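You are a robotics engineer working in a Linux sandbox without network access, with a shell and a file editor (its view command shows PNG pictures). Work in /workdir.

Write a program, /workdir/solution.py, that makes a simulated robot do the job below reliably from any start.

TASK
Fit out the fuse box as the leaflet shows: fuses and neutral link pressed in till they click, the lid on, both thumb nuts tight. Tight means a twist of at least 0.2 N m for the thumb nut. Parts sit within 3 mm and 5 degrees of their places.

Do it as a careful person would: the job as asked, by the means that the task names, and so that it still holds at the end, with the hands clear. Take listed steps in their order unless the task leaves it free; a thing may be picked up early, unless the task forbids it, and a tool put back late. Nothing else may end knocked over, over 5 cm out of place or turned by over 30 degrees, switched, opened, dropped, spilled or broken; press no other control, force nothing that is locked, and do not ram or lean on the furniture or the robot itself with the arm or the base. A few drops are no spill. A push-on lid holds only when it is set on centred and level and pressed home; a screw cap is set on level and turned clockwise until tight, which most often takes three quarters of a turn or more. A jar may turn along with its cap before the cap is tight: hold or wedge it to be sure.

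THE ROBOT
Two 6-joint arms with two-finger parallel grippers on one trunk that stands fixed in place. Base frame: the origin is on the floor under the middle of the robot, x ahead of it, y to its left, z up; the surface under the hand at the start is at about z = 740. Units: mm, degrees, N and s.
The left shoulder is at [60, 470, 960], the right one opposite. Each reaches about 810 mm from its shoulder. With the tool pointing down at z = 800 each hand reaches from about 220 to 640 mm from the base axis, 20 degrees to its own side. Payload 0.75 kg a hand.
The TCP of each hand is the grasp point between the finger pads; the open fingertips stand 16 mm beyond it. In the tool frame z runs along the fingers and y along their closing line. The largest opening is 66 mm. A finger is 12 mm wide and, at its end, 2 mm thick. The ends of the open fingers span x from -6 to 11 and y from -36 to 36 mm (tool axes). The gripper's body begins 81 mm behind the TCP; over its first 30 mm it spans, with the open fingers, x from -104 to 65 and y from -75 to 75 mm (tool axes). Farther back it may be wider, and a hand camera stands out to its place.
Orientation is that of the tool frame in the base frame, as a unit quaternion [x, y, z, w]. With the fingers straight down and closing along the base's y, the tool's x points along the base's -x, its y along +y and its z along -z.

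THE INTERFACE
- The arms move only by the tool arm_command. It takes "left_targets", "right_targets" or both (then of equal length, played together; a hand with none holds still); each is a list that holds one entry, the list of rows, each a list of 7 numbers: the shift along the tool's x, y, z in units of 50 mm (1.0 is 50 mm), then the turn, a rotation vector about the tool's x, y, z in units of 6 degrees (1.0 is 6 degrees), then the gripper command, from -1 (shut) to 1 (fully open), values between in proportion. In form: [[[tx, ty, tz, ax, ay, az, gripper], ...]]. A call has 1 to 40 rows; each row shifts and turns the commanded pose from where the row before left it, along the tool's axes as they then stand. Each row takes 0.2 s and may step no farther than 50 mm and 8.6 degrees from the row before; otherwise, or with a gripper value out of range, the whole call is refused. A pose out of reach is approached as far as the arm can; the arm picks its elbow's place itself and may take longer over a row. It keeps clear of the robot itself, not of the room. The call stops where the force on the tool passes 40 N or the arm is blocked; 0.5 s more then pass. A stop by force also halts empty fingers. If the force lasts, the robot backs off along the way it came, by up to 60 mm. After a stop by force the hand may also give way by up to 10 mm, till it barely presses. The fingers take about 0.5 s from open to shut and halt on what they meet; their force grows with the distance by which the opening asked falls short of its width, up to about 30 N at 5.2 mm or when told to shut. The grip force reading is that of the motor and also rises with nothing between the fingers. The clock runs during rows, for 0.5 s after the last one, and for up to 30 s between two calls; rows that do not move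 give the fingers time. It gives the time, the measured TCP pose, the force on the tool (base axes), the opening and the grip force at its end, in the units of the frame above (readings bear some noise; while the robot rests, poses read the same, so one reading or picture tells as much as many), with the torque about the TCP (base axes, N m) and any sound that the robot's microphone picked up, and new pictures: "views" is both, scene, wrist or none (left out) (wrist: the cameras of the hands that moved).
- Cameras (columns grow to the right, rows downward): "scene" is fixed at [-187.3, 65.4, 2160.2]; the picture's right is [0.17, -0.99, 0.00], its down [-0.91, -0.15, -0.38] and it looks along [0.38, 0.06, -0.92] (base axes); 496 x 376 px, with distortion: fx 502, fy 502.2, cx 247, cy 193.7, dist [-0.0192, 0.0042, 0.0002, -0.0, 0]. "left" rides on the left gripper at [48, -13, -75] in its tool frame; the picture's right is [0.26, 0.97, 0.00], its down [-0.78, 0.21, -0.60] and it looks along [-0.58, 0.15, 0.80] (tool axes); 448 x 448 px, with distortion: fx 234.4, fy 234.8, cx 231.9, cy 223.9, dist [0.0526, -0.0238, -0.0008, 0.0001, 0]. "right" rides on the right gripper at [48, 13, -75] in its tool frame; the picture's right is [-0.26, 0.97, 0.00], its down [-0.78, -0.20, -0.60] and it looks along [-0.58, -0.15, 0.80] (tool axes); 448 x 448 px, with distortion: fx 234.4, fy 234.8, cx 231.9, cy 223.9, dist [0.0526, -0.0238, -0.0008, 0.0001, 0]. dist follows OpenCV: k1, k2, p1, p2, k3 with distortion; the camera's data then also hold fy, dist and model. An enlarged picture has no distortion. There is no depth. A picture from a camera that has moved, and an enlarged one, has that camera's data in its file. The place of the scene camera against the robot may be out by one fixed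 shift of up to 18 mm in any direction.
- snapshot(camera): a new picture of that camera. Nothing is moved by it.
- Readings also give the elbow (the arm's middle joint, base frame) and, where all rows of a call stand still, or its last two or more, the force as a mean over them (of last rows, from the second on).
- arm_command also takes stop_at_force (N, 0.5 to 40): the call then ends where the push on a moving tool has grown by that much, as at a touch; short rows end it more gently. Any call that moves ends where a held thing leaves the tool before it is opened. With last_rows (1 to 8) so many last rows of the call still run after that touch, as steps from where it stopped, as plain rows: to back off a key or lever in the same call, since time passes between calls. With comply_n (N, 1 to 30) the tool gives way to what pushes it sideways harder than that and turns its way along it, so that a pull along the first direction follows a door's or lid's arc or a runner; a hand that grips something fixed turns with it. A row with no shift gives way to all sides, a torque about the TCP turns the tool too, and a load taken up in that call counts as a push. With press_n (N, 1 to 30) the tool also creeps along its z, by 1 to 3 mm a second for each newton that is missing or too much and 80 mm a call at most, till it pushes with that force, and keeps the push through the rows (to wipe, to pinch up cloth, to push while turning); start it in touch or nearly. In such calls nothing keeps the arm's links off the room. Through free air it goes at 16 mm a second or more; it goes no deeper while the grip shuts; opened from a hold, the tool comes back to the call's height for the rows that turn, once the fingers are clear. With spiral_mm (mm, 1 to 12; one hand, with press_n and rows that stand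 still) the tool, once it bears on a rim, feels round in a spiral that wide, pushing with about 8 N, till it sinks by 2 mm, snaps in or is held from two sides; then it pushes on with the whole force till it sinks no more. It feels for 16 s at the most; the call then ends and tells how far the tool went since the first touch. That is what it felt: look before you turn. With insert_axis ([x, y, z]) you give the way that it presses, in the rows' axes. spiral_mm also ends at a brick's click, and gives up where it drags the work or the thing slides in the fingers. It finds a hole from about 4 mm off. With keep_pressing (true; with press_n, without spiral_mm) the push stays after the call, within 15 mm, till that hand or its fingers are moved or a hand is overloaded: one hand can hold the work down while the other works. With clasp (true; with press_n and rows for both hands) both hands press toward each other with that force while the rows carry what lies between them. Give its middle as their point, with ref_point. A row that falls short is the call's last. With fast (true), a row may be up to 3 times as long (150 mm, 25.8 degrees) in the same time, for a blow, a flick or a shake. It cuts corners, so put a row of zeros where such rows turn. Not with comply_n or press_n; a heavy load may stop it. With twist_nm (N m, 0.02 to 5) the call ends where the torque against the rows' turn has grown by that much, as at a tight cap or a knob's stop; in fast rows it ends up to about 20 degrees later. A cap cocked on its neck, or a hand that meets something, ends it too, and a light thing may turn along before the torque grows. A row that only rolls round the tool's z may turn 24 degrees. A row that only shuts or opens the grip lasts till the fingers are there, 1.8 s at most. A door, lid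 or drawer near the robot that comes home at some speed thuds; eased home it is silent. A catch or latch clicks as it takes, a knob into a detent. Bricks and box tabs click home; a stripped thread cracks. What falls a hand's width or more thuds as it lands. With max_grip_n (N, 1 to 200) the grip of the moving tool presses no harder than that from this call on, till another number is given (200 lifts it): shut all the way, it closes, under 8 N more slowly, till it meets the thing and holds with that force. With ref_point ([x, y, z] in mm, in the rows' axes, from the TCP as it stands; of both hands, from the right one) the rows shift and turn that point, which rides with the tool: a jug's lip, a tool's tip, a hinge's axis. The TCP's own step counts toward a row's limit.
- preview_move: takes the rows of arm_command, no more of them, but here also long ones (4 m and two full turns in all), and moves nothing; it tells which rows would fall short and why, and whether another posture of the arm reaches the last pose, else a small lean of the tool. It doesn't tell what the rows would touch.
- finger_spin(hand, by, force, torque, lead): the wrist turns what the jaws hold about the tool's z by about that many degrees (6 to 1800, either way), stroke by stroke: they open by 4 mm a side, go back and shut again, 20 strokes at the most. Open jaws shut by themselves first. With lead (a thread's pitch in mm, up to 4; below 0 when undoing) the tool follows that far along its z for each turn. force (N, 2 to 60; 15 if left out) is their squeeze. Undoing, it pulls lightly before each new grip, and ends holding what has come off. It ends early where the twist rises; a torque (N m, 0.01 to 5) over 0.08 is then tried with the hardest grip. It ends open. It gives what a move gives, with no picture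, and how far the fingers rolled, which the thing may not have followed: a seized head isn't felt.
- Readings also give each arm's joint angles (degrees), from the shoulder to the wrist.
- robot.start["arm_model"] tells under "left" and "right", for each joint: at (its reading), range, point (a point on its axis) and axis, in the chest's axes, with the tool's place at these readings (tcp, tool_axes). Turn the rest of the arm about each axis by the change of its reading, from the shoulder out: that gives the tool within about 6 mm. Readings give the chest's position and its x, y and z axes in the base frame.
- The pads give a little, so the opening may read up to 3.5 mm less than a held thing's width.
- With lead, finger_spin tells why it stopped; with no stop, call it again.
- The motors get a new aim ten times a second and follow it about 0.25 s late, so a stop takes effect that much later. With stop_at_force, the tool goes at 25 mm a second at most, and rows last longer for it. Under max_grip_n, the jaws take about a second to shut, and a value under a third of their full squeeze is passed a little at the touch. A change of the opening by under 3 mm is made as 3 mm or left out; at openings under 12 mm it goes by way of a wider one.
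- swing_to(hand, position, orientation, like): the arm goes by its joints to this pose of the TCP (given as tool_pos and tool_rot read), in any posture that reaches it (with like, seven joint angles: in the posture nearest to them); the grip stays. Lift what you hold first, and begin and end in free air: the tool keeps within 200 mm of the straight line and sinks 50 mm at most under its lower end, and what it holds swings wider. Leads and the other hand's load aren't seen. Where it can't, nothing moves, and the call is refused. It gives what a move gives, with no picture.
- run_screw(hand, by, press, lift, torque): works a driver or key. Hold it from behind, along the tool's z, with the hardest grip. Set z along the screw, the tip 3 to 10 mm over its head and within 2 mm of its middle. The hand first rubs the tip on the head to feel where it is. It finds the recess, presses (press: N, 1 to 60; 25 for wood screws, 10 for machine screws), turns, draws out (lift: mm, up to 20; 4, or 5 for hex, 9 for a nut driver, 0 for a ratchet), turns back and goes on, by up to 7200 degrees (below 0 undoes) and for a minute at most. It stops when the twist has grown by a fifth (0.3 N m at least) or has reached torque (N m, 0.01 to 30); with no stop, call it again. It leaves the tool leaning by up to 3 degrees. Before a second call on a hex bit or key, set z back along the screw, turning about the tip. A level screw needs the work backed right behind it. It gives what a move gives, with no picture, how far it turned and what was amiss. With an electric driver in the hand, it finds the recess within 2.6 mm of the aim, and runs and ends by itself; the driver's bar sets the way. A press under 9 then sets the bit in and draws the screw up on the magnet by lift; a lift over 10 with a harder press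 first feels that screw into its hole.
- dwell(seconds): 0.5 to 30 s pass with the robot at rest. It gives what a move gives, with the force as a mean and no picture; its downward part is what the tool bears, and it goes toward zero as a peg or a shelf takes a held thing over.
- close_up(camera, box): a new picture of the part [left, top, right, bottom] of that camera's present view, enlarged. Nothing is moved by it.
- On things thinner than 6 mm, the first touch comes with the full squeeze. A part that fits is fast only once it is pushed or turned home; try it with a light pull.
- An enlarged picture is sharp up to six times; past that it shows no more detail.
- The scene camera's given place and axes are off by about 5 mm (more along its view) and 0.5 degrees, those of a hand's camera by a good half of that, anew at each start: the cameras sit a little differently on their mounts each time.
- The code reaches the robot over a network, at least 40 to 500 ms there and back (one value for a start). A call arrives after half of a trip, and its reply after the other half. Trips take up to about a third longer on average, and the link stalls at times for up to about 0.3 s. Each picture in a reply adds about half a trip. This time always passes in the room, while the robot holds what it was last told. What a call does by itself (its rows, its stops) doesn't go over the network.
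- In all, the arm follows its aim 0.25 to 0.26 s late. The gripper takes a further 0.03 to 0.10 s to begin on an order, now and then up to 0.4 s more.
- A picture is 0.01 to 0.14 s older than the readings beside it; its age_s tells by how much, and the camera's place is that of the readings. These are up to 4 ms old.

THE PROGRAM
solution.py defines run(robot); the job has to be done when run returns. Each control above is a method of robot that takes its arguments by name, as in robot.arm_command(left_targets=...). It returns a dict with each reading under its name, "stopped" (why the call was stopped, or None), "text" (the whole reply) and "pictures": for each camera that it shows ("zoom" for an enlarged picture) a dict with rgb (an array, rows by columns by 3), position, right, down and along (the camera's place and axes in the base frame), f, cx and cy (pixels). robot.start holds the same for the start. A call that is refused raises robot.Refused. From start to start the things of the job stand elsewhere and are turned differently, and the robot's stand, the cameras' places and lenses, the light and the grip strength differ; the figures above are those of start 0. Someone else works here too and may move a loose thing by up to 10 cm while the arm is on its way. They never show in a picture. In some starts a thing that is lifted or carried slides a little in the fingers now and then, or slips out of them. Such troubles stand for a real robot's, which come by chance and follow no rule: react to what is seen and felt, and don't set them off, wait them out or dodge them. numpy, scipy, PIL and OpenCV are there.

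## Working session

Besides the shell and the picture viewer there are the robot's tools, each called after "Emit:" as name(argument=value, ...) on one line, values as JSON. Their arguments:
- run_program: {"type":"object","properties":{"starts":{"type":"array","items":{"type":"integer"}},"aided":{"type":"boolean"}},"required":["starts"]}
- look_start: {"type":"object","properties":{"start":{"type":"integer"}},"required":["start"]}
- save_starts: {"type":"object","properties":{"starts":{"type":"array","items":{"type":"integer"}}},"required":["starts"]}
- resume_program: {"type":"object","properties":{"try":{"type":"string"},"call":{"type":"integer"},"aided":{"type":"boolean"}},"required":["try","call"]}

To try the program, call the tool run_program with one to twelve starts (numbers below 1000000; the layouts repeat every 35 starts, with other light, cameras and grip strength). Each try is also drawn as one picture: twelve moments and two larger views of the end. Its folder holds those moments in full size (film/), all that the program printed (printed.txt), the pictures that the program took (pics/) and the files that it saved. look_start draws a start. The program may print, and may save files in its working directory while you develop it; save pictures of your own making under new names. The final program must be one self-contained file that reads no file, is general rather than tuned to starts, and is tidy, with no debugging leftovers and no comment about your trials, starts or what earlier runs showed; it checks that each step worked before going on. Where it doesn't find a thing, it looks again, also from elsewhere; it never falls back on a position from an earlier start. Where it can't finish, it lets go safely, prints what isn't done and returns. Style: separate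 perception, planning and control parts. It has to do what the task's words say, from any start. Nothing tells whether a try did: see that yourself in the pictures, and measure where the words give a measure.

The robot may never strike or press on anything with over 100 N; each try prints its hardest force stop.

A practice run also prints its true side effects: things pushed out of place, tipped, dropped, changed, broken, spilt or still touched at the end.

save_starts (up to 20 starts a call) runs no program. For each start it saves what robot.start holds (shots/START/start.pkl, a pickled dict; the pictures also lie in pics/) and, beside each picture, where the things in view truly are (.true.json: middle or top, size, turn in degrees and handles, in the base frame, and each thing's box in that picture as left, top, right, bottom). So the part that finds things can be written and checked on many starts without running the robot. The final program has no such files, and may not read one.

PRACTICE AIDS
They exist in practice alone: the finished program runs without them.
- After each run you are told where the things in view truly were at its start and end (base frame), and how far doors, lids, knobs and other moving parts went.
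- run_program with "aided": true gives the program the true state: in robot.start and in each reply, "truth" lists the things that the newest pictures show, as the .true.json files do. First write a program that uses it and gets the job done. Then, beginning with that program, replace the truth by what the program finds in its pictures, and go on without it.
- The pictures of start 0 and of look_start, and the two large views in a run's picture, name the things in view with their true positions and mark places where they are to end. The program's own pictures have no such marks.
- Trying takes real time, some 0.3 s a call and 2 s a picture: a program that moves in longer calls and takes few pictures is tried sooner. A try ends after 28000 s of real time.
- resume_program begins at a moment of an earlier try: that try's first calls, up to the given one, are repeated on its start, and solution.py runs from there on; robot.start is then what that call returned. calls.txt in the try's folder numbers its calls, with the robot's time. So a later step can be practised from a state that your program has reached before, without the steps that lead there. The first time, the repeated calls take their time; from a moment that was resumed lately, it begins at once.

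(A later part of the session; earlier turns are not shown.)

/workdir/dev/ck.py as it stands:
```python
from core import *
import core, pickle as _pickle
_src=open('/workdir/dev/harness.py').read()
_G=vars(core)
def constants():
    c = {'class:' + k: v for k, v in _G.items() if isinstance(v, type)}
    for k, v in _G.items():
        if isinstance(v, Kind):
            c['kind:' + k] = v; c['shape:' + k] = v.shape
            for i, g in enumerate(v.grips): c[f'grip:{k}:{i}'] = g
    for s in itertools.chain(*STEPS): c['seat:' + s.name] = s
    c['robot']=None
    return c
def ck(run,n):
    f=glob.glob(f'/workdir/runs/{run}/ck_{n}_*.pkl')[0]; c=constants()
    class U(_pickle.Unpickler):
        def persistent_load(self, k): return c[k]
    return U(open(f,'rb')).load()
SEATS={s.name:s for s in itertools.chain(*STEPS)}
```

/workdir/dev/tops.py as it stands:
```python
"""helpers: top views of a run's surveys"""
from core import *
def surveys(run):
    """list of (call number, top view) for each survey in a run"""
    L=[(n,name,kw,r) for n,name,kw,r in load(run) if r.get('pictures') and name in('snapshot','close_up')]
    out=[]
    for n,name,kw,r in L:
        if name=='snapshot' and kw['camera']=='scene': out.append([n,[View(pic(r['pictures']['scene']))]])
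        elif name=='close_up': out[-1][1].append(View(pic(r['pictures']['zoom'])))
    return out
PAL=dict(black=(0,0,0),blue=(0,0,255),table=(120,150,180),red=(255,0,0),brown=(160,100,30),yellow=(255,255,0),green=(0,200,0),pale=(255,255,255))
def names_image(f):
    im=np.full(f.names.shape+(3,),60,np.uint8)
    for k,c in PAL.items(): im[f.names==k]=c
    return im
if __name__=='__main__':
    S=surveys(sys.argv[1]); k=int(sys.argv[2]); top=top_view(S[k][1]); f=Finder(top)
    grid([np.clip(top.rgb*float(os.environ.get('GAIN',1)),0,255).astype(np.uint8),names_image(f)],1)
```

```bash
cd /workdir && cat src/65_hand.py src/40_kinematics.py && cat dev/bench.py dev/harness.py
```

```text
# =====================================================================================
# Control, second layer: a hand that goes to true poses and looks at things.
# =====================================================================================

ROLL_LIMIT = 160.0


class Hand:
    def __init__(self, robot, side, world, hands):
        self.robot, self.side = robot, side
        self.drive = Drive(robot, side, hands)
        self.tool = Tool(world.belief, self.drive.kinematics, self.drive.posture)
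        self.mount = inv(self.drive.tool) @ View(robot.start["pictures"][side]).pose
        self.camera = Frame(world.belief, self.mount, spread(2.5, 0.4), self.tool)
        self.load, self.grip, self.parked, self.watching = None, None, False, False
        hands.append(self)

    def read(self, reply):
        self.drive.read(reply)
        self.tool.read(self.drive.posture)

    @property
    def pose(self):
        return self.tool.pose

    def bulk(self):
        """Points of the gripper and its load, in the tool's frame."""
        points = GRIPPER.points(self.drive.gap)
        return points if self.load is None else np.vstack([points, apply(self.load.local, self.load.kind.hull)])

    def solids(self):
        """The gripper, the arm's links and the load as (solids, pose) pairs."""
        arm = self.drive.kinematics
        elbow, wrist = arm.chain(self.drive.posture)[:2]
        links = [Solid([end + corner for end in ends for corner in itertools.product((-half, half), repeat=3)], FINGER, 0)
                 for ends, half in (((arm.shoulder, elbow), 50), ((elbow, wrist), 32))]
        load = [(self.load.shape.solids, self.load.pose)] if self.load else []
        return [(GRIPPER.solids(self.drive.gap), self.pose), (links, np.eye(4)), *load]

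    def carry(self, thing, grip=None):
        self.load, self.grip = thing, grip or self.grip
        self.drive.burden = thing.kind.weight if thing else 0.0

    def reaches(self, poses):
        low, high = (self.drive.kinematics.range + (1.5, -1.5)).T
        postures = self.tool.reading_for(poses)
        return np.all((postures > low) & (postures < high), axis=-1) & (postures[..., 2] > 24)

    def follow(self, path, pushes=None):
        if not np.isfinite(path).all():
            raise Trouble("out of reach")
        self.parked = self.watching = False
        self.drive.follow(path, pushes)

    def trace(self, poses, pushes=None):
        """Goes through poses, a row each. With pushes, which may be zero, it expects to be held back."""
        path = self.tool.reading_for(np.array(poses))
        if np.abs(np.diff(np.vstack([self.drive.posture, path]), axis=0)).max() > 25:
            raise Trouble("the wrist would flip")
        self.follow(path, pushes)

    def line(self, T, step=6.0, push=None, least=1):
        """Goes straight to a pose; a downward push grows on the way."""
        start = self.pose
        change = between(start, T)
        count = int(max(np.linalg.norm(change[:3]) / step, np.linalg.norm(change[3:]) / 4, least - 1)) + 1
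        self.trace([nudge(start, change * (k + 1) / count) for k in range(count)],
                   None if push is None else np.linspace(self.drive.push, -push * EZ, count + 1)[1:])

    def settle(self, T, within, tries=3):
        """Goes to a pose in free air, again and again until it is there."""
        for _ in range(tries):
            miss = between(self.pose, T)
            if np.linalg.norm(miss * (1, 1, 0.4, 0.5, 0.5, 0.5)) < within:
                break
            self.line(T)

    def above(self, T):
        return self.pose[2, 3] - T[2, 3]

    def lower(self, T, stride=18.0):
        """Goes down onto a pose in stages. Tells whether the way was free."""
        stages = max(1, int(round(self.above(T) / stride)))
        for left in np.linspace(self.above(T), 0, stages + 1)[1:]:
            self.line(shift(z=left) @ T, 5.0)
            if self.above(T) - left > 5:
                return False
        return True

    def ease(self):
        """Takes the push off and stays."""
        self.line(self.pose, push=0, least=3)

    def open(self, gap):
        if abs(self.drive.gap - gap) > 1.5 or self.drive.jaws < -0.99:
            self.drive.set_jaws(gap)

    def shut(self, squeeze=FULL_SQUEEZE):
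        self.drive.set_jaws(0, squeeze)
        return self.drive.gap

    def holds(self):
        return self.drive.gap > max(self.grip.width - 6, 0.3)

    def roll(self, degrees, pace=23.0, **options):
        return self.drive.roll(degrees, pace, **options)

    def roll_room(self, T=None):
        """How far the hand can roll clockwise from a pose, or from where it is."""
        posture = self.drive.posture if T is None else self.tool.reading_for(T)
        return ROLL_LIMIT - self.drive.kinematics.sense * posture[5]

    def picture(self):
        view = View(self.robot.snapshot(camera=self.side)["pictures"][self.side])
        view.pose = self.camera.pose
        view.hidden = silhouette(view, [(finger_shape(self.drive.gap), inv(self.camera.local))], 8)
        return view

    def fingers(self):
        return finger_shape(self.drive.gap), self.pose


# =====================================================================================
# Kinematics of one arm, as its motors read it. All functions take stacks of postures.
# =====================================================================================

REAL_JOINTS = [0, 1, 3, 4, 5, 6]


def about(axis, degrees):
    """Stack of rotations about the y (1) or z (2) axis."""
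    c, s = np.cos(degrees * RAD), np.sin(degrees * RAD)
    R = np.zeros(np.shape(degrees) + (3, 3))
    i, j = (axis + 1) % 3, (axis + 2) % 3
    R[..., axis, axis], R[..., i, i], R[..., j, j], R[..., j, i], R[..., i, j] = 1, c, c, s, -s
    return R


class Kinematics:
    def __init__(self, start, side):
        model = start["arm_model"][side]
        points = np.array(model["point"])
        self.range = np.array(model["range"])[REAL_JOINTS]
        self.sense = np.sign(model["axis"][0][2])
        self.shoulder = points[1] + start["chest position"]
        upper = points[3] - points[1]
        self.upper = np.linalg.norm(upper)
        self.crank = np.degrees(np.arctan2(60, 300))
        self.fore = np.linalg.norm(points[5] - points[3])
        self.hand = np.linalg.norm(np.array(model["tcp"]) - points[5])

    def chain(self, q):
        """The elbow, the wrist, the tool's pose and the six joint axes."""
        q = np.asarray(q, float)
        base = about(2, self.sense * q[..., 0])
        fore = base @ about(1, q[..., 1] + q[..., 2])
        rolled = fore @ about(2, self.sense * q[..., 3])
        R = rolled @ about(1, q[..., 4]) @ about(2, self.sense * q[..., 5])
        elbow = self.shoulder + self.upper * (base @ about(1, q[..., 1] + self.crank))[..., 2]
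        wrist = elbow + self.fore * fore[..., 2]
        T = np.zeros(q.shape[:-1] + (4, 4))
        T[..., :3, :3], T[..., :3, 3], T[..., 3, 3] = R, wrist + self.hand * R[..., 2], 1
        axes = np.stack([self.sense * base[..., 2], base[..., 1], base[..., 1],
                         self.sense * fore[..., 2], rolled[..., 1], self.sense * R[..., 2]], axis=-2)
        return elbow, wrist, T, axes

    def forward(self, q):
        return self.chain(q)[2]

    def jacobian(self, q):
        """The tool's nudge for a degree of each joint."""
        elbow, wrist, T, axes = self.chain(q)
        points = np.array([self.shoulder, self.shoulder, elbow, wrist, wrist, wrist])
        return np.vstack([np.cross(axes, T[:3, 3] - points).T * RAD, axes.T])

    def weight(self, q):
        """Roughly the torque of the arm's own weight on each joint, in N m."""
        elbow, wrist, T, axes = self.chain(q)
        masses = ((0.3 * self.shoulder + 0.7 * elbow, 0.8, 1), ((elbow + wrist) / 2, 0.75, 2),
                  (apply(T, (-10, 0, -110)), 0.9, 5))
        points = np.array([self.shoulder, self.shoulder, elbow, wrist, wrist, wrist])
        return sum(np.cross(axes, place - points)[:, 2] * -0.00981 * mass * (np.arange(6) <= last)
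                   for place, mass, last in masses)

    def inverse(self, T):
        """Joint angles with the elbow up and the wrist bent down; NaN where the pose is out of reach."""
        R = T[..., :3, :3]
        x, y, z = np.moveaxis(T[..., :3, 3] - self.hand * R[..., 2] - self.shoulder, -1, 0)
        distance = np.sqrt(x * x + y * y + z * z)
        with np.errstate(invalid="ignore"):
            bend = np.arccos((distance ** 2 - self.upper ** 2 - self.fore ** 2) / (2 * self.upper * self.fore))
        lean = (np.arctan2(np.hypot(x, y), z)
                - np.arctan2(self.fore * np.sin(bend), self.upper + self.fore * np.cos(bend))) / RAD
        swing, slope = np.arctan2(y, x) / RAD, lean + bend / RAD
        W = np.swapaxes(about(2, swing) @ about(1, slope), -1, -2) @ R
        return np.stack([self.sense * swing, lean - self.crank, bend / RAD + self.crank,
                         self.sense * np.arctan2(W[..., 1, 2], W[..., 0, 2]) / RAD,
                         np.arccos(np.clip(W[..., 2, 2], -1, 1)) / RAD,
                         self.sense * np.arctan2(W[..., 2, 1], -W[..., 2, 0]) / RAD], axis=-1)
"""finder benchmark. bench.py scene|hand RUN..."""
from sw import *
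import time
def truth_of(run):
    tr={}
    for n,name,kw,r in load(run):
        if n>first_ck(run): break
        for t in r.get('truth',[]):
            nm={'box lid':'lid','blade fuse':'fuse','terminal cover':'green cover' if t['centre'][1]>200 else 'yellow cover'}.get(t['name'],t['name'])
            tr[nm,tuple(t['centre'])]=t
    return tr
SCORES=[]
_id=Finder.identify
def ident(f,kind,px,known,fallen):
    r=_id(f,kind,px,known,fallen)
    if r[1] is not None: SCORES.append((kind,r[0],apply(f.top.pose@r[1],kind.shape.centre)))
    return r
Finder.identify=ident
def right(tr,name,c,tol): return any(nm==name and np.linalg.norm((np.array(p)-c)[:2])<tol for nm,p in tr)
def score_at(kind,c): return max([s for k,s,p in SCORES if k is kind and np.linalg.norm((p-c)[:2])<6],default=0)
def scene(run):
    job=ck(run,first_ck(run)); tr=truth_of(run); n,views=surveys(run)[0]; top=top_view(views); top.pose=job.world.overhead.pose
    last=[r for m,name,kw,r in load(run) if m<n and 'left_tool_pos' in r][-1]
    for h in job.hands.values(): h.drive.read(last); h.tool.posture=h.drive.posture
    robot=[(Shape(so,50.0),T) for so,T in sum((h.solids() for h in job.hands.values()),[])+Planner(job.world,job.planner.arms).stands]
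    top.covered&=~silhouette(top,[(s,inv(top.pose)@T) for s,T in robot],12)
    W=World(); W.overhead.put(None,top.pose,spread(1,.1)); SCORES.clear(); t0=time.time(); W.discover(top,W.overhead,robot)
    out=[]; good={}
    for t in W.things:
        if t.kind is PARTITION: continue
        c=apply(t.pose,t.shape.centre)
        if not t.known: out.append('miss '+t.kind.name)
        elif t.kind.grips and not right(tr,t.kind.name,c,22): out.append(f'FALSE {t.kind.name} {c[:2].round()} {score_at(t.kind,c):.2f}')
        else: good.setdefault(t.kind.name,[]).append(score_at(t.kind,c))
    wrong=max([(round(s,2),k.name) for k,s,p in SCORES if k.grips and not right(tr,k.name,p,25)],default=0)
    print(run,f'{time.time()-t0:.0f}s',' '.join(f"{''.join(w[:2] for w in k.split())}{min(v):.2f}".replace('0.','.') for k,v in good.items()),'| wrong',wrong,out,flush=True)
def hand(run):
    job=ck(run,first_ck(run)); tr=truth_of(run); W=job.world; res={}
    for n,side,r in snaps(run,0,first_ck(run)):
        h,v=hand_view(job,r,side); top=top_view([v]); f=Finder(top)
        for t in W.things:
            if not t.known or not t.kind.grips or t.kind is PARTITION: continue
            others=W.bodies([t])+[h.fingers()]; c=apply(t.pose,t.shape.centre)
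            m=silhouette(top,[(t.shape,f.into@t.pose)]); 
            if m.sum()==0 or (m&top.covered).sum()<0.5*m.sum(): continue
            vis=(m&top.covered&~silhouette(top,[(s,f.into@T) for s,T in others if np.linalg.norm(T[:3,3]-top.pose[:3,3])<np.linalg.norm(c-top.pose[:3,3])+60])).sum()/m.sum()
            SCORES.clear(); T=f.find([t.kind],others,False,1.2*FAIR_MATCH)[0]
            ok=T is not None and np.linalg.norm((apply(T,t.shape.centre)-c)[:2])<20
            s=max([s for k,s,p in SCORES if np.linalg.norm((p-c)[:2])<20],default=0); w=max([s for k,s,p in SCORES if np.linalg.norm((p-c)[:2])>=20],default=0)
            res.setdefault(t.kind.name,[]).append((vis,ok,T is not None and not ok,s,w,n,np.linalg.norm(c-top.pose[:3,3])))
    pickle.dump(res,open(f'/workdir/tmp/hb_{run}.pkl','wb'))
    print(run,[f'{k} n{x[5]} v{x[0]:.1f} s{x[3]:.2f} d{x[6]:.0f}'+(f' FALSE {x[4]:.2f}' if x[2] else '') for k,v in res.items() for x in v if x[2] or x[0]>0.85 and not x[1]],sum(x[1] for v in res.values() for x in v),'hits',flush=True)
if __name__=='__main__':
    for run in sys.argv[2:]: globals()[sys.argv[1]](run)

# ---------------------------------------------------------------- development harness
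import time as _time, glob as _glob, traceback as _tb, json as _json, os as _os
np.set_printoptions(precision=1, suppress=True, linewidth=170)
_G = globals()
def _constants():
    c = {'class:' + k: v for k, v in _G.items() if isinstance(v, type) and v.__module__ == Job.__module__}
    for k, v in _G.items():
        if isinstance(v, Kind):
            c['kind:' + k] = v; c['shape:' + k] = v.shape
            for i, g in enumerate(v.grips): c[f'grip:{k}:{i}'] = g
    for s in itertools.chain(*STEPS): c['seat:' + s.name] = s
    return c
def _save(job, path):
    ids = {id(v): k for k, v in _constants().items()}; ids[id(job.robot)] = 'robot'
    class P(_pickle.Pickler):
        def persistent_id(self, o): return ids.get(id(o))
    for h in job.hands.values(): h.drive.reply = {k: v for k, v in h.drive.reply.items() if k != 'pictures'}
    with open(path, 'wb') as f: P(f).dump(job)
def _load(path, robot):
    c = _constants(); c['robot'] = robot
    class U(_pickle.Unpickler):
        def persistent_load(self, k): return c[k]
    with open(path, 'rb') as f: return U(f).load()
_S = dict(robot=None, log=None, t0=0, job=None)
def _say(*a):
    print(f"{_S['robot'].n:4d} {_time.time() - _S['t0']:5.0f}s", *a, file=_S['log'], flush=True)
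def _wrap(cls, name, before=None, after=None):
    if not hasattr(cls, name): return
    fn = getattr(cls, name)
    def w(*a, **k):
        if before: before(*a, **k)
        r = fn(*a, **k)
        if after: after(r, *a, **k)
        return r
    setattr(cls, name, w)
def _name(world, frame):
    return f'{frame.kind.name}#{world.things.index(frame)}' if isinstance(frame, Thing) else 'fingers'
def _after_match(fit, world, view, camera, frame, shape, others, leeway=None, *a, **k):
    if fit.count < 8: return
    guess = frame.seen_from(camera)[0]; d = between(guess, fit.pose); R = camera.pose[:3, :3]
    _S['robot'].note('match', name=_name(world, frame), guess=guess, fit=fit.pose, support=fit.support, count=fit.count, camera=camera.pose,
                     things=[(t.kind.name, t.pose) for t in world.things if t.known], tools={s: (h.pose, h.drive.gap) for s, h in _S['job'].hands.items()})
    _say(f"      see{'+' if leeway is not None else ' '} {_name(world, frame):18s} sup {fit.support:.2f} n {fit.count:3d} d", np.r_[R @ d[:3], R @ d[3:]])
def _ck(job, *a, **k):
    r = _S['robot']
    r.dwell(seconds=0.5)
    _save(job, f"ck_{r.n}_{r.clock:.1f}.pkl")
def _lean(T): return int(round(np.sign(T[2, 0]) * angle(T[:3, 2], -EZ)))
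def _after_follow(r, hand, path, push=None):
    push = None if push is None else push[-1]
    d = hand.drive; e = between(d.kinematics.forward(path[-1]), d.tool); rep = d.reply
    snd = [l for l in rep['text'].split('\n') if any(w in l.lower() for w in ('sound', 'click', 'thud', 'crack', 'hear'))]
    _say(f"    {hand.side[0]} rows {len(path):2d} at", hand.pose[:3, 3], 'miss', e, 'F', np.array(rep[hand.side + '_force']), f'gap {d.gap:.1f}', '' if push is None else f'push {push}', snd or '')
_wrap(World, 'match', after=_after_match)
_wrap(Hand, 'follow', after=_after_follow)
_wrap(Hand, 'roll', after=lambda r, h, deg, *a, **k: _say(f'    roll {deg:.0f}', r, 'at', h.pose[:3, 3], f'q6 {h.drive.posture[5]:.1f} T {h.drive.twist:.2f} gap {h.drive.gap}', h.drive.reply[h.side + '_force'], h.drive.reply['stopped'], h.drive.reply.get('heard'), [(t['centre'], t['yaw']) for t in h.drive.reply.get('truth', []) if 'nut' in t['name'] and t['centre'][2] > 800]))
_wrap(Hand, 'shut', after=lambda r, h, *a: _say('   shut', r, h.drive.reply[h.side + '_gripper_force']))
for _n in ('choose', 'survey', 'fit', 'hand_over', 'screw_on'): _wrap(Job, _n, before=_ck if _n in ('choose',) else None)
for _n in ('survey', 'calibrate', 'put_down', 'hand_over', 'withdraw', 'park', 'recover', 'catch_thread', 'screw_down', 'enter', 'press', 'hover', 'inspect', 'release', 'tighten', 'let_go', 'ready_nuts', 'sweep', 'review', 'peer', 'unload'):
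    _wrap(Job, _n, before=(lambda n: lambda job, *a, **k: _say('  ' + n, *[x.side for x in a if isinstance(x, Hand)]))(_n))
_wrap(Job, 'take', before=lambda job, hand, thing, grip: _say('TAKE', hand.side, _name(job.world, thing), apply(thing.pose, thing.shape.centre), 'width', grip.width, 'lean', _lean(thing.pose @ grip.pose), 'q', hand.tool.reading_for(thing.pose @ grip.pose)))
_wrap(Job, 'fit', before=lambda job, hand, seat, target: _say('FIT', hand.side, seat.name, 'lean', _lean(target @ hand.grip.pose), 'q', hand.tool.reading_for(target @ hand.grip.pose), 'offsets', hand.tool.offsets))
def _maybe_drop(job, hand, T):
    D = _S.get('drops')
    if hand.load and D and D[0][0] in hand.load.kind.name:
        _, axis, deg = D.pop(0); ter = job.terrain(hand); thing = hand.load
        if axis == 'seat':
            P = shift(*deg) @ T
            P = job.clear_above(hand, P, ter, range(0, 70, 5))
        else:
            ax = thing.pose[:3, 'xyz'.index(axis)]
            for d, up, s in itertools.product((deg, 0.75 * deg, 0.5 * deg, 0), (50, 80, 110), SIGNS):
                P = nudge(hand.pose, np.r_[0, 0, up, s * d * ax])
                if hand.reaches(P) and strain(hand.tool.reading_for(P)) < 30 and ter.level(P, hand.bulk())[0] >= 4: break
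            _say('TEST DROP', thing.kind.name, axis, s * d, up)
        job.travel(hand, P, ter)
        hand.drive.set_jaws(66); hand.drive.set_jaws(0)
        raise Trouble('test drop')
_wrap(Job, 'go_above', before=_maybe_drop)
_wrap(World, 'spot', after=lambda r, w, t, *a: _say('  SPOT', _name(w, t), apply(t.pose, t.shape.centre), 'up', t.pose[2, :3], 'yaw %.0f' % heading(t.pose)) if t.fallen or _S['robot'].n > 16 else None)
_holds = Seat.holds
def _h(T, share=1.0):
    r = _holds(T, share); _say('   HOLDS', share, r, between(np.eye(4), T)); return r
Seat.holds = staticmethod(_h)
_wrap(Seat, 'receives', after=lambda r, s, T, aim: _say('   RECEIVES', r, between(np.eye(4), T)))
_wrap(Job, 'tighten', after=lambda r, job, nut: _say('   NUT', between(nut.seat.pose, nut.local)))
_wrap(Job, 'press', after=lambda r, job, hand, seat, goal, miss, clicks: _say('   PRESSED', seat.name, between(np.eye(4), miss()), 'clicks', hand.drive.clicks - clicks))
_wrap(Trouble, '__init__', before=lambda e, *a: _say('TROUBLE', *a))
def run(robot):
    robot = _Rec(robot); _S.update(robot=robot, log=open('dev.txt', 'w'), t0=_time.time())
    try:
        if robot.start['clock'] > 1:
            f = sorted(_glob.glob(f"/workdir/runs/*/ck_*_{robot.start['clock']:.1f}.pkl"))
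            cfg = _json.load(open('/workdir/dev/cfg.json')) if _os.path.exists('/workdir/dev/cfg.json') else {}
            f = f[-1] if f else cfg['ck']
            job = _load(f, robot); robot.n = int(f.split('ck_')[1].split('_')[0]); _say('resumed', f)
        else:
            job = Job(robot)
        _S['job'] = job
        cfg = _json.load(open('/workdir/dev/cfg.json')) if _os.path.exists('/workdir/dev/cfg.json') else {}
        _st = _os.getcwd().split('start')[-1]
        only = cfg.get('only', {}).get(_st)
        _S['drops'] = cfg.get('drop', {}).get(_st)
        if only: job.done = [s for s in itertools.chain(*STEPS) if not any(o in s.name for o in only)]
        if cfg.get('script'): exec(open(cfg['script']).read(), dict(_G, job=job, robot=robot))
        else: job.work()
    except Exception:
        _say(_tb.format_exc()); print(_tb.format_exc()[-600:])
    print('calls', robot.n, 'real %.0f s' % (_time.time() - _S['t0']), 'cpu %.0f s' % _time.process_time())
```

```bash
cd /workdir && cat src/55_planner.py; cat dev/sw.py dev/cams.py
```

```text
# =====================================================================================
# Planning: which hand takes a thing by which grip, where it puts it, and by what path.
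# =====================================================================================

SIDES = ("left", "right")
DOWN = np.diag([-1.0, 1.0, -1.0])
MARGINS = np.array([1, 3, 6, 10, 16])
FINGER_COSTS, BODY_COSTS = np.array([np.inf, 5, 1.5, 0.3, 0, 0]), np.array([np.inf, np.inf, 12, 3, 1, 0])
MOVE_COST = 8.0


class Gripper:
    """The room that a gripper takes, in the tool's frame."""

    SECTIONS = ((16, -3, 10, 0, 2), (-25, -16, 18, 3, 18.5), (-43, -25, 29, 5, 25), (-75, -25, 27, 6, 26))
    BRACKET = ((-25, -83), (-40, -83), (-104, -92), (-116, -113), (-74, -135), (14, -131), (14, -98))
    BODY = [block(21, 75, (-99, -74), FINGER), block((20, 64), 26, (-96, -68), FINGER),
            Solid([(x, y, z) for x, z in BRACKET for y in (-26, 26)], FINGER), block(38, 38, (-245, -130), FINGER)]

    def __init__(self):
        finger = self.fingers(0)
        self.finger = np.vstack([finger[0].skin(5), finger[1].skin(10), finger[2].skin(14)])
        body = np.vstack([solid.skin(16 if solid.points[:, 2].min() < -140 else 10) for solid in self.BODY])
        self.body = body[np.min([solid.distance(body) for solid in self.BODY], axis=0) > -1]

    def fingers(self, gap):
        return [Solid([(x, s * (gap / 2 + y), z) for z, x0, x1, y0, y1 in pair for x in (x0, x1) for y in (y0, y1)], FINGER)
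                for s in (1, -1) for pair in zip(self.SECTIONS, self.SECTIONS[1:])]

    def finger_points(self, gap):
        one = self.finger + (0, gap / 2, 0)
        return np.vstack([one, one * (1, -1, 1)])

    def points(self, gap):
        return np.vstack([self.finger_points(gap), self.body])

    def solids(self, gap):
        return self.fingers(gap) + self.BODY


GRIPPER = Gripper()


class Terrain:
    """The heights over the table of (solids, pose) pairs, widened by each of the margins, and such pairs
    aloft, which may also be passed beneath. A tight terrain, for when no roomy way is left, lets fingers
    graze things and joints go nearer to their ends."""

    CORNER, SIZE = np.array([-200.0, -1000.0]), np.array([1200, 2000])

    def __init__(self, bodies, aloft=(), tight=False):
        self.heights, self.aloft, self.tight = np.zeros(self.SIZE, np.int16), aloft, tight
        for solids, T in bodies:
            for solid in solids:
                self.draw(solid, shift(*-self.CORNER, -TABLE_Z) @ T)
        layers = [self.heights]
        for more in np.diff(MARGINS, prepend=0):
            layers.append(cv2.dilate(layers[-1], disc(more)) + np.int16(more))
        if tight:
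            layers[1] = np.maximum(self.heights - 2, 0)
        self.layers = np.stack(layers[1:], axis=-1).reshape(-1, len(MARGINS))

    def draw(self, solid, T):
        corners = apply(T, solid.points)
        cells = np.clip(corners[:, :2].round().astype(np.int32), 0, self.SIZE - 1).astype(np.int32)
        low, high = cells.min(axis=0), cells.max(axis=0) + 1
        mask = cv2.fillConvexPoly(np.zeros(high - low, np.uint8), cv2.convexHull((cells - low)[:, ::-1].copy()), 1)
        x, y = np.ogrid[low[0]:high[0], low[1]:high[1]]
        top = np.full(mask.shape, corners[:, 2].max())
        for a, b, c, d in solid.planes @ inv(T):
            if c > 0.3:
                top = np.minimum(top, -(a * x + b * y + d) / c)
        window = self.heights[low[0]:high[0], low[1]:high[1]]
        window[:] = np.maximum(window, np.round(top) * mask)

    def level(self, poses, points):
        """For each pose, how many of the margins all of its points keep."""
        poses = np.reshape(poses, (-1, 4, 4))
        mapped = (shift(*-self.CORNER, -TABLE_Z) @ poses).astype(np.float32)
        columns, levels = np.c_[points, np.ones(len(points))].T.astype(np.float32), np.zeros(len(poses), int)
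        for first in range(0, len(poses), 500):
            x, y, z = (mapped[first:first + 500, k] @ columns for k in range(3))
            cells = (np.clip(x + 0.5, 0, self.SIZE[0] - 1).astype(np.int32) * self.SIZE[1]
                     + np.clip(y + 0.5, 0, self.SIZE[1] - 1).astype(np.int32))
            levels[first:first + 500] = (self.layers[cells] <= z[..., None]).all(axis=1).sum(axis=1)
        for (solids, T), k in itertools.product(self.aloft, np.flatnonzero(levels)):
            local = apply(inv(T) @ poses[k], points)
            levels[k] = min(levels[k], np.sum(min(solid.distance(local).min() for solid in solids) > 2 * MARGINS))
        return levels

    def room(self, outline):
        """How far each cell is from the table's outline and from anything that stands on it."""
        table = cv2.fillConvexPoly(np.zeros(self.SIZE, np.uint8), (outline - self.CORNER)[:, ::-1].astype(np.int32), 1)
        return cv2.distanceTransform(table * (self.heights == 0), cv2.DIST_L2, 5)


def strain(q, slack=0.0):
    """The cost of postures: it grows toward the ends of the joints' ranges and is infinite close to them."""
    values = np.stack([q[..., 1], -q[..., 1], -q[..., 2], q[..., 2], np.abs(q[..., 3]), -q[..., 4], q[..., 4],
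                       np.abs(q[..., 5])], axis=-1)
    easy, hard, limit = np.array([(50, 64, 66.5), (70, 95, 95), (-62, -33, -30), (150, 168, 168), (70, 150, 150),
                                  (-32, -14, -12), (105, 120, 120), (125, 163, 163)]).T
    share = np.maximum((values - easy) / (hard - easy), 0)
    return np.where(np.all(values <= limit + slack, axis=-1), 4 * np.square(share).sum(axis=-1), np.inf)


class Move:
    """A hand carries a thing by a grip to a target pose: its seat, a place on the table, or one in the air,
    where the other hand takes it over by the grip onward."""

    def __init__(self, cost, side, grip, target, final=False, onward=None):
        self.cost, self.side, self.grip, self.target, self.final, self.onward = cost, side, grip, target, final, onward


class Planner:
    def __init__(self, world, arms):
        self.world, self.arms = world, arms
        self.stands = [([block((-200, 118), 142, (-220, -115), FINGER), lathe(0, 0, ((-115, 122), (-50, 122), (60, 100)), FINGER)],
                        pose(arm.shoulder)) for arm in arms.values()]
        self.stands.append(([block((-200, 118), 470, (-220, -115), FINGER)], pose(sum(arm.shoulder for arm in arms.values()) / 2)))

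    def terrain(self, but=(), more=(), aloft=(), tight=False):
        return Terrain([(shape.solids, T) for shape, T in self.world.bodies(but)] + self.stands + list(more), aloft, tight)

    def tool_costs(self, side, tools, gaps, terrain, rise=40.0):
        """The cost of standing at tool poses, and of rising from them, with the fingers open by gaps."""
        arm = self.arms[side]
        costs = strain(arm.inverse(tools), 1.2 * terrain.tight)
        costs[~np.isfinite(arm.inverse(shift(z=rise * (1 - terrain.tight / 4)) @ tools)[:, 2])] = np.inf
        alive = np.isfinite(costs)
        costs[alive] += BODY_COSTS[terrain.level(tools[alive], GRIPPER.body)]
        for gap in np.unique(gaps):
            alive = np.isfinite(costs) & (gaps == gap)
            costs[alive] += FINGER_COSTS[terrain.level(tools[alive], GRIPPER.finger_points(gap))]
        return costs

    def hold_costs(self, side, poses, grips, terrain, fitting=False):
        """The cost of holding a thing at each pose (rows) by each grip (columns)."""
        tools = np.asarray(poses)[:, None] @ np.array([grip.pose for grip in grips])
        lean = np.degrees(np.arccos(np.clip(-tools[..., 2, 2], -1, 1)))
        own = np.array([grip.cost if grip.fits or not fitting else np.inf for grip in grips])
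        costs = np.where((np.abs(tools[..., 2, 1]) < 0.2) & (lean < 63), own + (1 + fitting) * (lean / 33) ** 2, np.inf)
        gaps = np.array([grip.to_leave if fitting else grip.to_take for grip in grips])
        alive = np.isfinite(costs)
        costs[alive] += self.tool_costs(side, tools[alive], np.broadcast_to(gaps, alive.shape)[alive], terrain)
        return costs

    def fit_costs(self, side, seat, goals, grips, terrain):
        """Like hold_costs, for leading a thing into a seat by the best of its ways in."""
        costs = self.hold_costs(side, goals, grips, terrain, True)
        if not seat.half:
            return costs
        slanted = [self.hold_costs(side, np.array(goals) @ seat.way_in(lead, 0)[4], grips, terrain, True) + cost
                   for lead, cost in seat.LEAD_COSTS.items()]
        return (costs + np.min(slanted, axis=0)) / 2

    def approaches(self, side, thing, grips, terrain):
        """The cost of picking a thing up by each grip, and the tool's pose for it in the thing's frame.
        If need be, a small thing on the table is approached askew."""
        middle = apply(thing.pose, thing.shape.centre)
        skews = np.array((0, -14, 14) if thing.parent is None and thing.shape.radius < 60 else (0,))
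        poses = np.array([shift(*middle) @ turn(z=skew) @ shift(*-middle) @ thing.pose for skew in skews])
        costs = self.hold_costs(side, poses, grips, terrain) + 0.8 * np.abs(skews)[:, None]
        costs += [5 * sum(np.allclose(grip.pose[:3, 2:], other.pose[:3, 2:], atol=0.1) for other in thing.failed_grips)
                  for grip in grips]
        return costs.min(axis=0), inv(thing.pose) @ poses[costs.argmin(axis=0)] @ np.array([grip.pose for grip in grips])

    def approach(self, side, thing, grip):
        """The tool's pose in a thing's frame for picking it up by a grip."""
        for tight in (False, True):
            (cost,), (T,) = self.approaches(side, thing, [grip], self.terrain([thing], tight=tight))
            if np.isfinite(cost):
                break
        return T

    def spare_places(self, kind, rests, terrain, count=24):
        """Poses on free parts of the table, as near as may be to where both hands reach, and their costs."""
        spots = np.array(list(itertools.product(range(220, 620, 10), range(-400, 640, 10))))
        room = terrain.room(self.world.table)
        lies = [turn(z=yaw) @ pose(-apply(rest, kind.shape.centre) * (1, 1, 0)) @ rest
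                for rest, headings in rests if headings for yaw in range(0, 360, 30)]
        spare = []
        for lie in lies:
            cells = (spots - terrain.CORNER)[:, None] + 5 * np.unique(np.round(apply(lie, kind.hull)[:, :2] / 5), axis=0)
            spare.append(room[tuple(cells.astype(int).transpose(2, 0, 1))].min(axis=1))
        costs = np.where(np.array(spare) > 15, 35 / np.maximum(spare, 1), np.inf)
        order = costs.min(axis=0) + np.abs(spots[:, 1]) / 100 + np.abs(spots[:, 0] - 300) / 150
        poses, pose_costs = [], []
        for _ in range(count):
            best = np.argmin(order)
            if np.isfinite(order[best]):
                order[np.linalg.norm(spots - spots[best], axis=1) < 42] = np.inf
                for k in np.flatnonzero(np.isfinite(costs[:, best])):
                    poses.append(shift(*spots[best], TABLE_Z) @ lies[k])
                    pose_costs.append(costs[k, best])
        return np.reshape(poses, (-1, 4, 4)), np.array(pose_costs)

    def resting_place(self, side, thing, grip):
        """A pose on the table at which a held thing can be left, or None."""
        terrain = self.terrain([thing])
        places, costs = self.spare_places(thing.kind, thing.kind.lies(thing.fallen), terrain)
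        costs = costs + self.hold_costs(side, places, [grip], terrain)[:, 0] + 10 * (places[:, 2, 2] < 0.99)
        return places[costs.argmin()] if np.isfinite(costs).any() else None

    def next_move(self, thing, seat, terrain, held=None, later=None):
        """The first move of the cheapest way to bring a thing to its seat, or None. held is the (side, grip)
        by which it is held already; later is the terrain at the time of the last move, if that differs."""
        grips = thing.kind.grips
        goals = [self.world.box.pose @ seat.pose @ twin for twin in thing.kind.twins]

        def taking(ground):
            if held:
                return {side: np.array([0 if (side, grip) == held else np.inf for grip in grips]) for side in SIDES}
            return {side: self.approaches(side, thing, grips, ground)[0] for side in SIDES}

        later = later or terrain
        fits = {side: self.fit_costs(side, seat, goals, grips, later) for side in SIDES}
        moves = self.cheapest(taking(later), fits, grips, goals, final=True)
        if not (moves and moves[0].cost < 2 * MOVE_COST):
            moves += (self.handover if thing.kind is PARTITION else self.relay)(thing, taking(terrain), fits, later)
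        return min(moves, key=lambda move: move.cost, default=None)

    @staticmethod
    def cheapest(takes, leaves, grips, targets, final=False):
        """The best move of each hand that has one, the cheapest first."""
        moves = []
        for side in SIDES:
            total = takes[side] + leaves[side] + MOVE_COST
            if total.size and np.isfinite(total.min()):
                target, grip = np.unravel_index(total.argmin(), total.shape)
                moves.append(Move(total.min(), side, grips[grip], targets[target], final))
        return sorted(moves, key=lambda move: move.cost)

    def relay(self, thing, takes, fits, terrain):
        """Moves to a place on the table from which the seat is reached in a few more. A thing that has fallen
        may also be left nearly upright, to right itself."""
        kind = thing.kind
        places, place_costs = self.spare_places(kind, kind.lies(thing.fallen), terrain)
        if not len(places):
            return []
        holds = {side: self.hold_costs(side, places, kind.grips, terrain) for side in SIDES}
        targets, ends, sets = places, np.arange(len(places)), holds
        if thing.fallen:
            upright = np.flatnonzero(places[:, 2, 2] > 0.99)
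            tipped = [kind.grounded(turn(x=tip)) for tip in (-20, 20)]
            tipped = np.concatenate([places[upright] @ T for T in tipped])
            targets, ends = np.concatenate([places, tipped]), np.r_[ends, upright, upright]
            sets = {side: np.vstack([holds[side], self.hold_costs(side, tipped, kind.grips, terrain) + 4]) for side in SIDES}
        onward = {side: fits[side].min(axis=0) for side in SIDES}
        for _ in range(3):
            to_go = place_costs + MOVE_COST + np.min([(holds[side] + onward[side]).min(axis=1) for side in SIDES], axis=0)
            leaves = {side: sets[side] + to_go[ends, None] for side in SIDES}
            onward = {side: np.minimum(onward[side], leaves[side].min(axis=0)) for side in SIDES}
        return self.cheapest(takes, leaves, kind.grips, targets)

    def handover(self, thing, takes, fits, terrain):
        """Moves to a place in the air, where the other hand takes the thing over."""
        kind = thing.kind
        places = np.array([shift(x, y, TABLE_Z + 150) @ turn(z=yaw) @ turn(y=pitch) for x in (260, 330) for y in (-50, 0, 50)
                           for yaw in range(0, 360, 30) for pitch in (-20, -10, 0, 10, 20)])
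        holds = {side: self.hold_costs(side, places, kind.grips, terrain) for side in SIDES}
        ways = np.array([grip.pose[:3, 2] for grip in kind.grips])
        moves = []
        for giver, taker in (SIDES, SIDES[::-1]):
            ends = takes[giver][:, None] + fits[taker].min(axis=0) + np.where(ways @ ways.T < 0.35, 0, np.inf)
            pairs = np.argwhere(np.isfinite(ends))
            between_ends = holds[giver][:, pairs[:, 0]] + holds[taker][:, pairs[:, 1]]
            totals = ends[tuple(pairs.T)] + between_ends.min(axis=0) + 2 * MOVE_COST
            for k in np.argsort(totals)[:np.isfinite(totals).sum()]:
                first, second = (kind.grips[index] for index in pairs[k])
                if self.hands_apart(first, second):
                    moves.append(Move(totals[k], giver, first, places[between_ends[:, k].argmin()], onward=second))
                    break
        return moves

    @staticmethod
    def hands_apart(first, second):
        for one, other in ((first, second), (second, first)):
            T = inv(other.pose) @ one.pose
            body, fingers = apply(T, GRIPPER.body), apply(T, GRIPPER.finger_points(one.to_take))
            if any(solid.distance(body).min() < 18 for solid in GRIPPER.BODY):
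                return False
            if any(solid.distance(fingers).min() < 9 for solid in GRIPPER.solids(other.to_take)):
                return False
        return True

    def viewpoints(self, side, mount, point, distance, terrain, way=-EZ):
        """Tool poses from which the hand's camera, looking about a given way, has a point above the fingers in
        its picture; the best first."""
        away = unit((point - self.arms[side].shoulder) * (1, 1, 0))
        sight = unit(mount[:3, 2] + 0.8 * EZ)
        tools, costs = [], []
        for outward, yaw, raised in itertools.product((0, 20, 40, 60), range(0, 360, 30), (0, 15, 30)):
            R = rot(outward * np.cross(away, EZ)) @ rot(yaw * EZ) @ DOWN @ rot(raised * EY)
            tools.append(pose(point - R @ (mount[:3, 3] + distance * sight), R))
            costs.append((angle(R @ sight, way) / 20) ** 2 + (angle(R[:, 2], way) / 40) ** 2)
        tools = np.array(tools)
        costs = np.array(costs) + self.tool_costs(side, tools, np.full(len(tools), 66), terrain, 0)
        costs[terrain.level(tools, GRIPPER.points(66)) < len(MARGINS)] = np.inf
        return tools[np.argsort(costs)[:np.isfinite(costs).sum()]]

    def raised(self, side, q, rise):
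        """The posture with the tool higher by rise, and drawn toward the shoulder if need be."""
        arm = self.arms[side]
        T = arm.forward(q)
        inward = unit((arm.shoulder - T[:3, 3]) * (1, 1, 0))
        for pull in range(0, 200, 10) if rise > 0 else ():
            higher = arm.inverse(pose(pull * inward + rise * EZ) @ T)
            if higher[2] > min(q[2], 35) and higher[4] > 8 and np.abs(higher - q)[[3, 5]].max() < 70:
                return np.clip(higher, arm.range[:, 0] + 5, arm.range[:, 1] - 5)
        return q

    def path(self, side, first, last, points, terrain):
        """Postures, a row apart, that lead points on the tool clear of the terrain."""
        arm = self.arms[side]
        lowest = [apply(arm.forward(q), points)[:, 2].min() - TABLE_Z for q in (first, last)]
        needed = terrain.level(arm.forward(np.array([first, last])), points).min()
        best = (-1, None)
        far = np.linalg.norm((arm.forward(first) - arm.forward(last))[:2, 3]) > 60
        for height in (0, 60, 100, 130, 170, 220, 300)[2 * int(far):]:
            corners = [first, self.raised(side, first, height - lowest[0]), self.raised(side, last, height - lowest[1]), last]
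            fine = np.vstack([np.linspace(a, b, 2 + int(4 * np.abs(b - a).max())) for a, b in zip(corners, corners[1:])])
            tools = arm.forward(fine)
            turns = Rotation.from_matrix(tools[:, :3, :3])
            rows = np.cumsum(np.r_[0, np.maximum(np.linalg.norm(np.diff(tools[:, :3, 3], axis=0), axis=1) / 36,
                                                 (turns[1:] * turns[:-1].inv()).magnitude() / RAD / 6.8)])
            level = terrain.level(tools[np.unique(np.searchsorted(rows, np.arange(0, rows[-1], 0.3)))], points).min(initial=needed)
            if level > best[0]:
                steps = np.r_[0.35, 0.7, np.ones(max(int(np.ceil(rows[-1])) - 2, 0)), 0.65, 0.3]
                marks = np.cumsum(steps) / steps.sum() * rows[-1]
                best = (level, np.array([np.interp(marks, rows, joint) for joint in fine.T]).T)
            if level >= needed:
                break
        return best[1]
"""replay of hand pictures with a checkpoint's calibration"""
from ck import *
from tops import names_image, surveys
import copy
def first_ck(run):
    return min(int(f.split('ck_')[1].split('_')[0]) for f in glob.glob(f'/workdir/runs/{run}/ck_*.pkl'))
def hand_view(job,r,side):
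    h=job.hands[side]; h.drive.read(r); h.tool.posture=h.drive.posture; h.tool.remainder=np.zeros(6)
    v=View(pic(r['pictures'][side])); v.pose=h.camera.pose
    v.hidden=silhouette(v,[(finger_shape(h.drive.gap),inv(h.camera.local))],8)
    return h,v
def snaps(run,lo=0,hi=9999):
    out=[]; last={}
    for n,name,kw,r in load(run):
        if 'left_tool_pos' in r: last=r
        if name=='snapshot' and kw['camera']!='scene' and lo<=n<=hi: out.append((n,kw['camera'],{**last,**r}))
    return out
import json,glob,sys,numpy as np
np.set_printoptions(precision=2,suppress=True)
seen={}
for f in sorted(glob.glob('/workdir/runs/*/pics/000_scene.json'))+sorted(glob.glob('/workdir/shots/*/pics/*scene.json')):
    s=int(f.split('start')[1].split('/')[0]) if 'runs' in f else int(f.split('/')[3])
    z=json.load(open(f))
    if 'position' in z: seen[s]=z
if __name__=='__main__':
    plain=[]
    for s in sorted(seen):
        z=seen[s]
        if z['along'][2]>-0.88: print(s,np.round(z['position']).astype(int),np.array(z['along']),'f',round(z['f']))
        else: plain.append(s)
    print('overhead:',plain)
```

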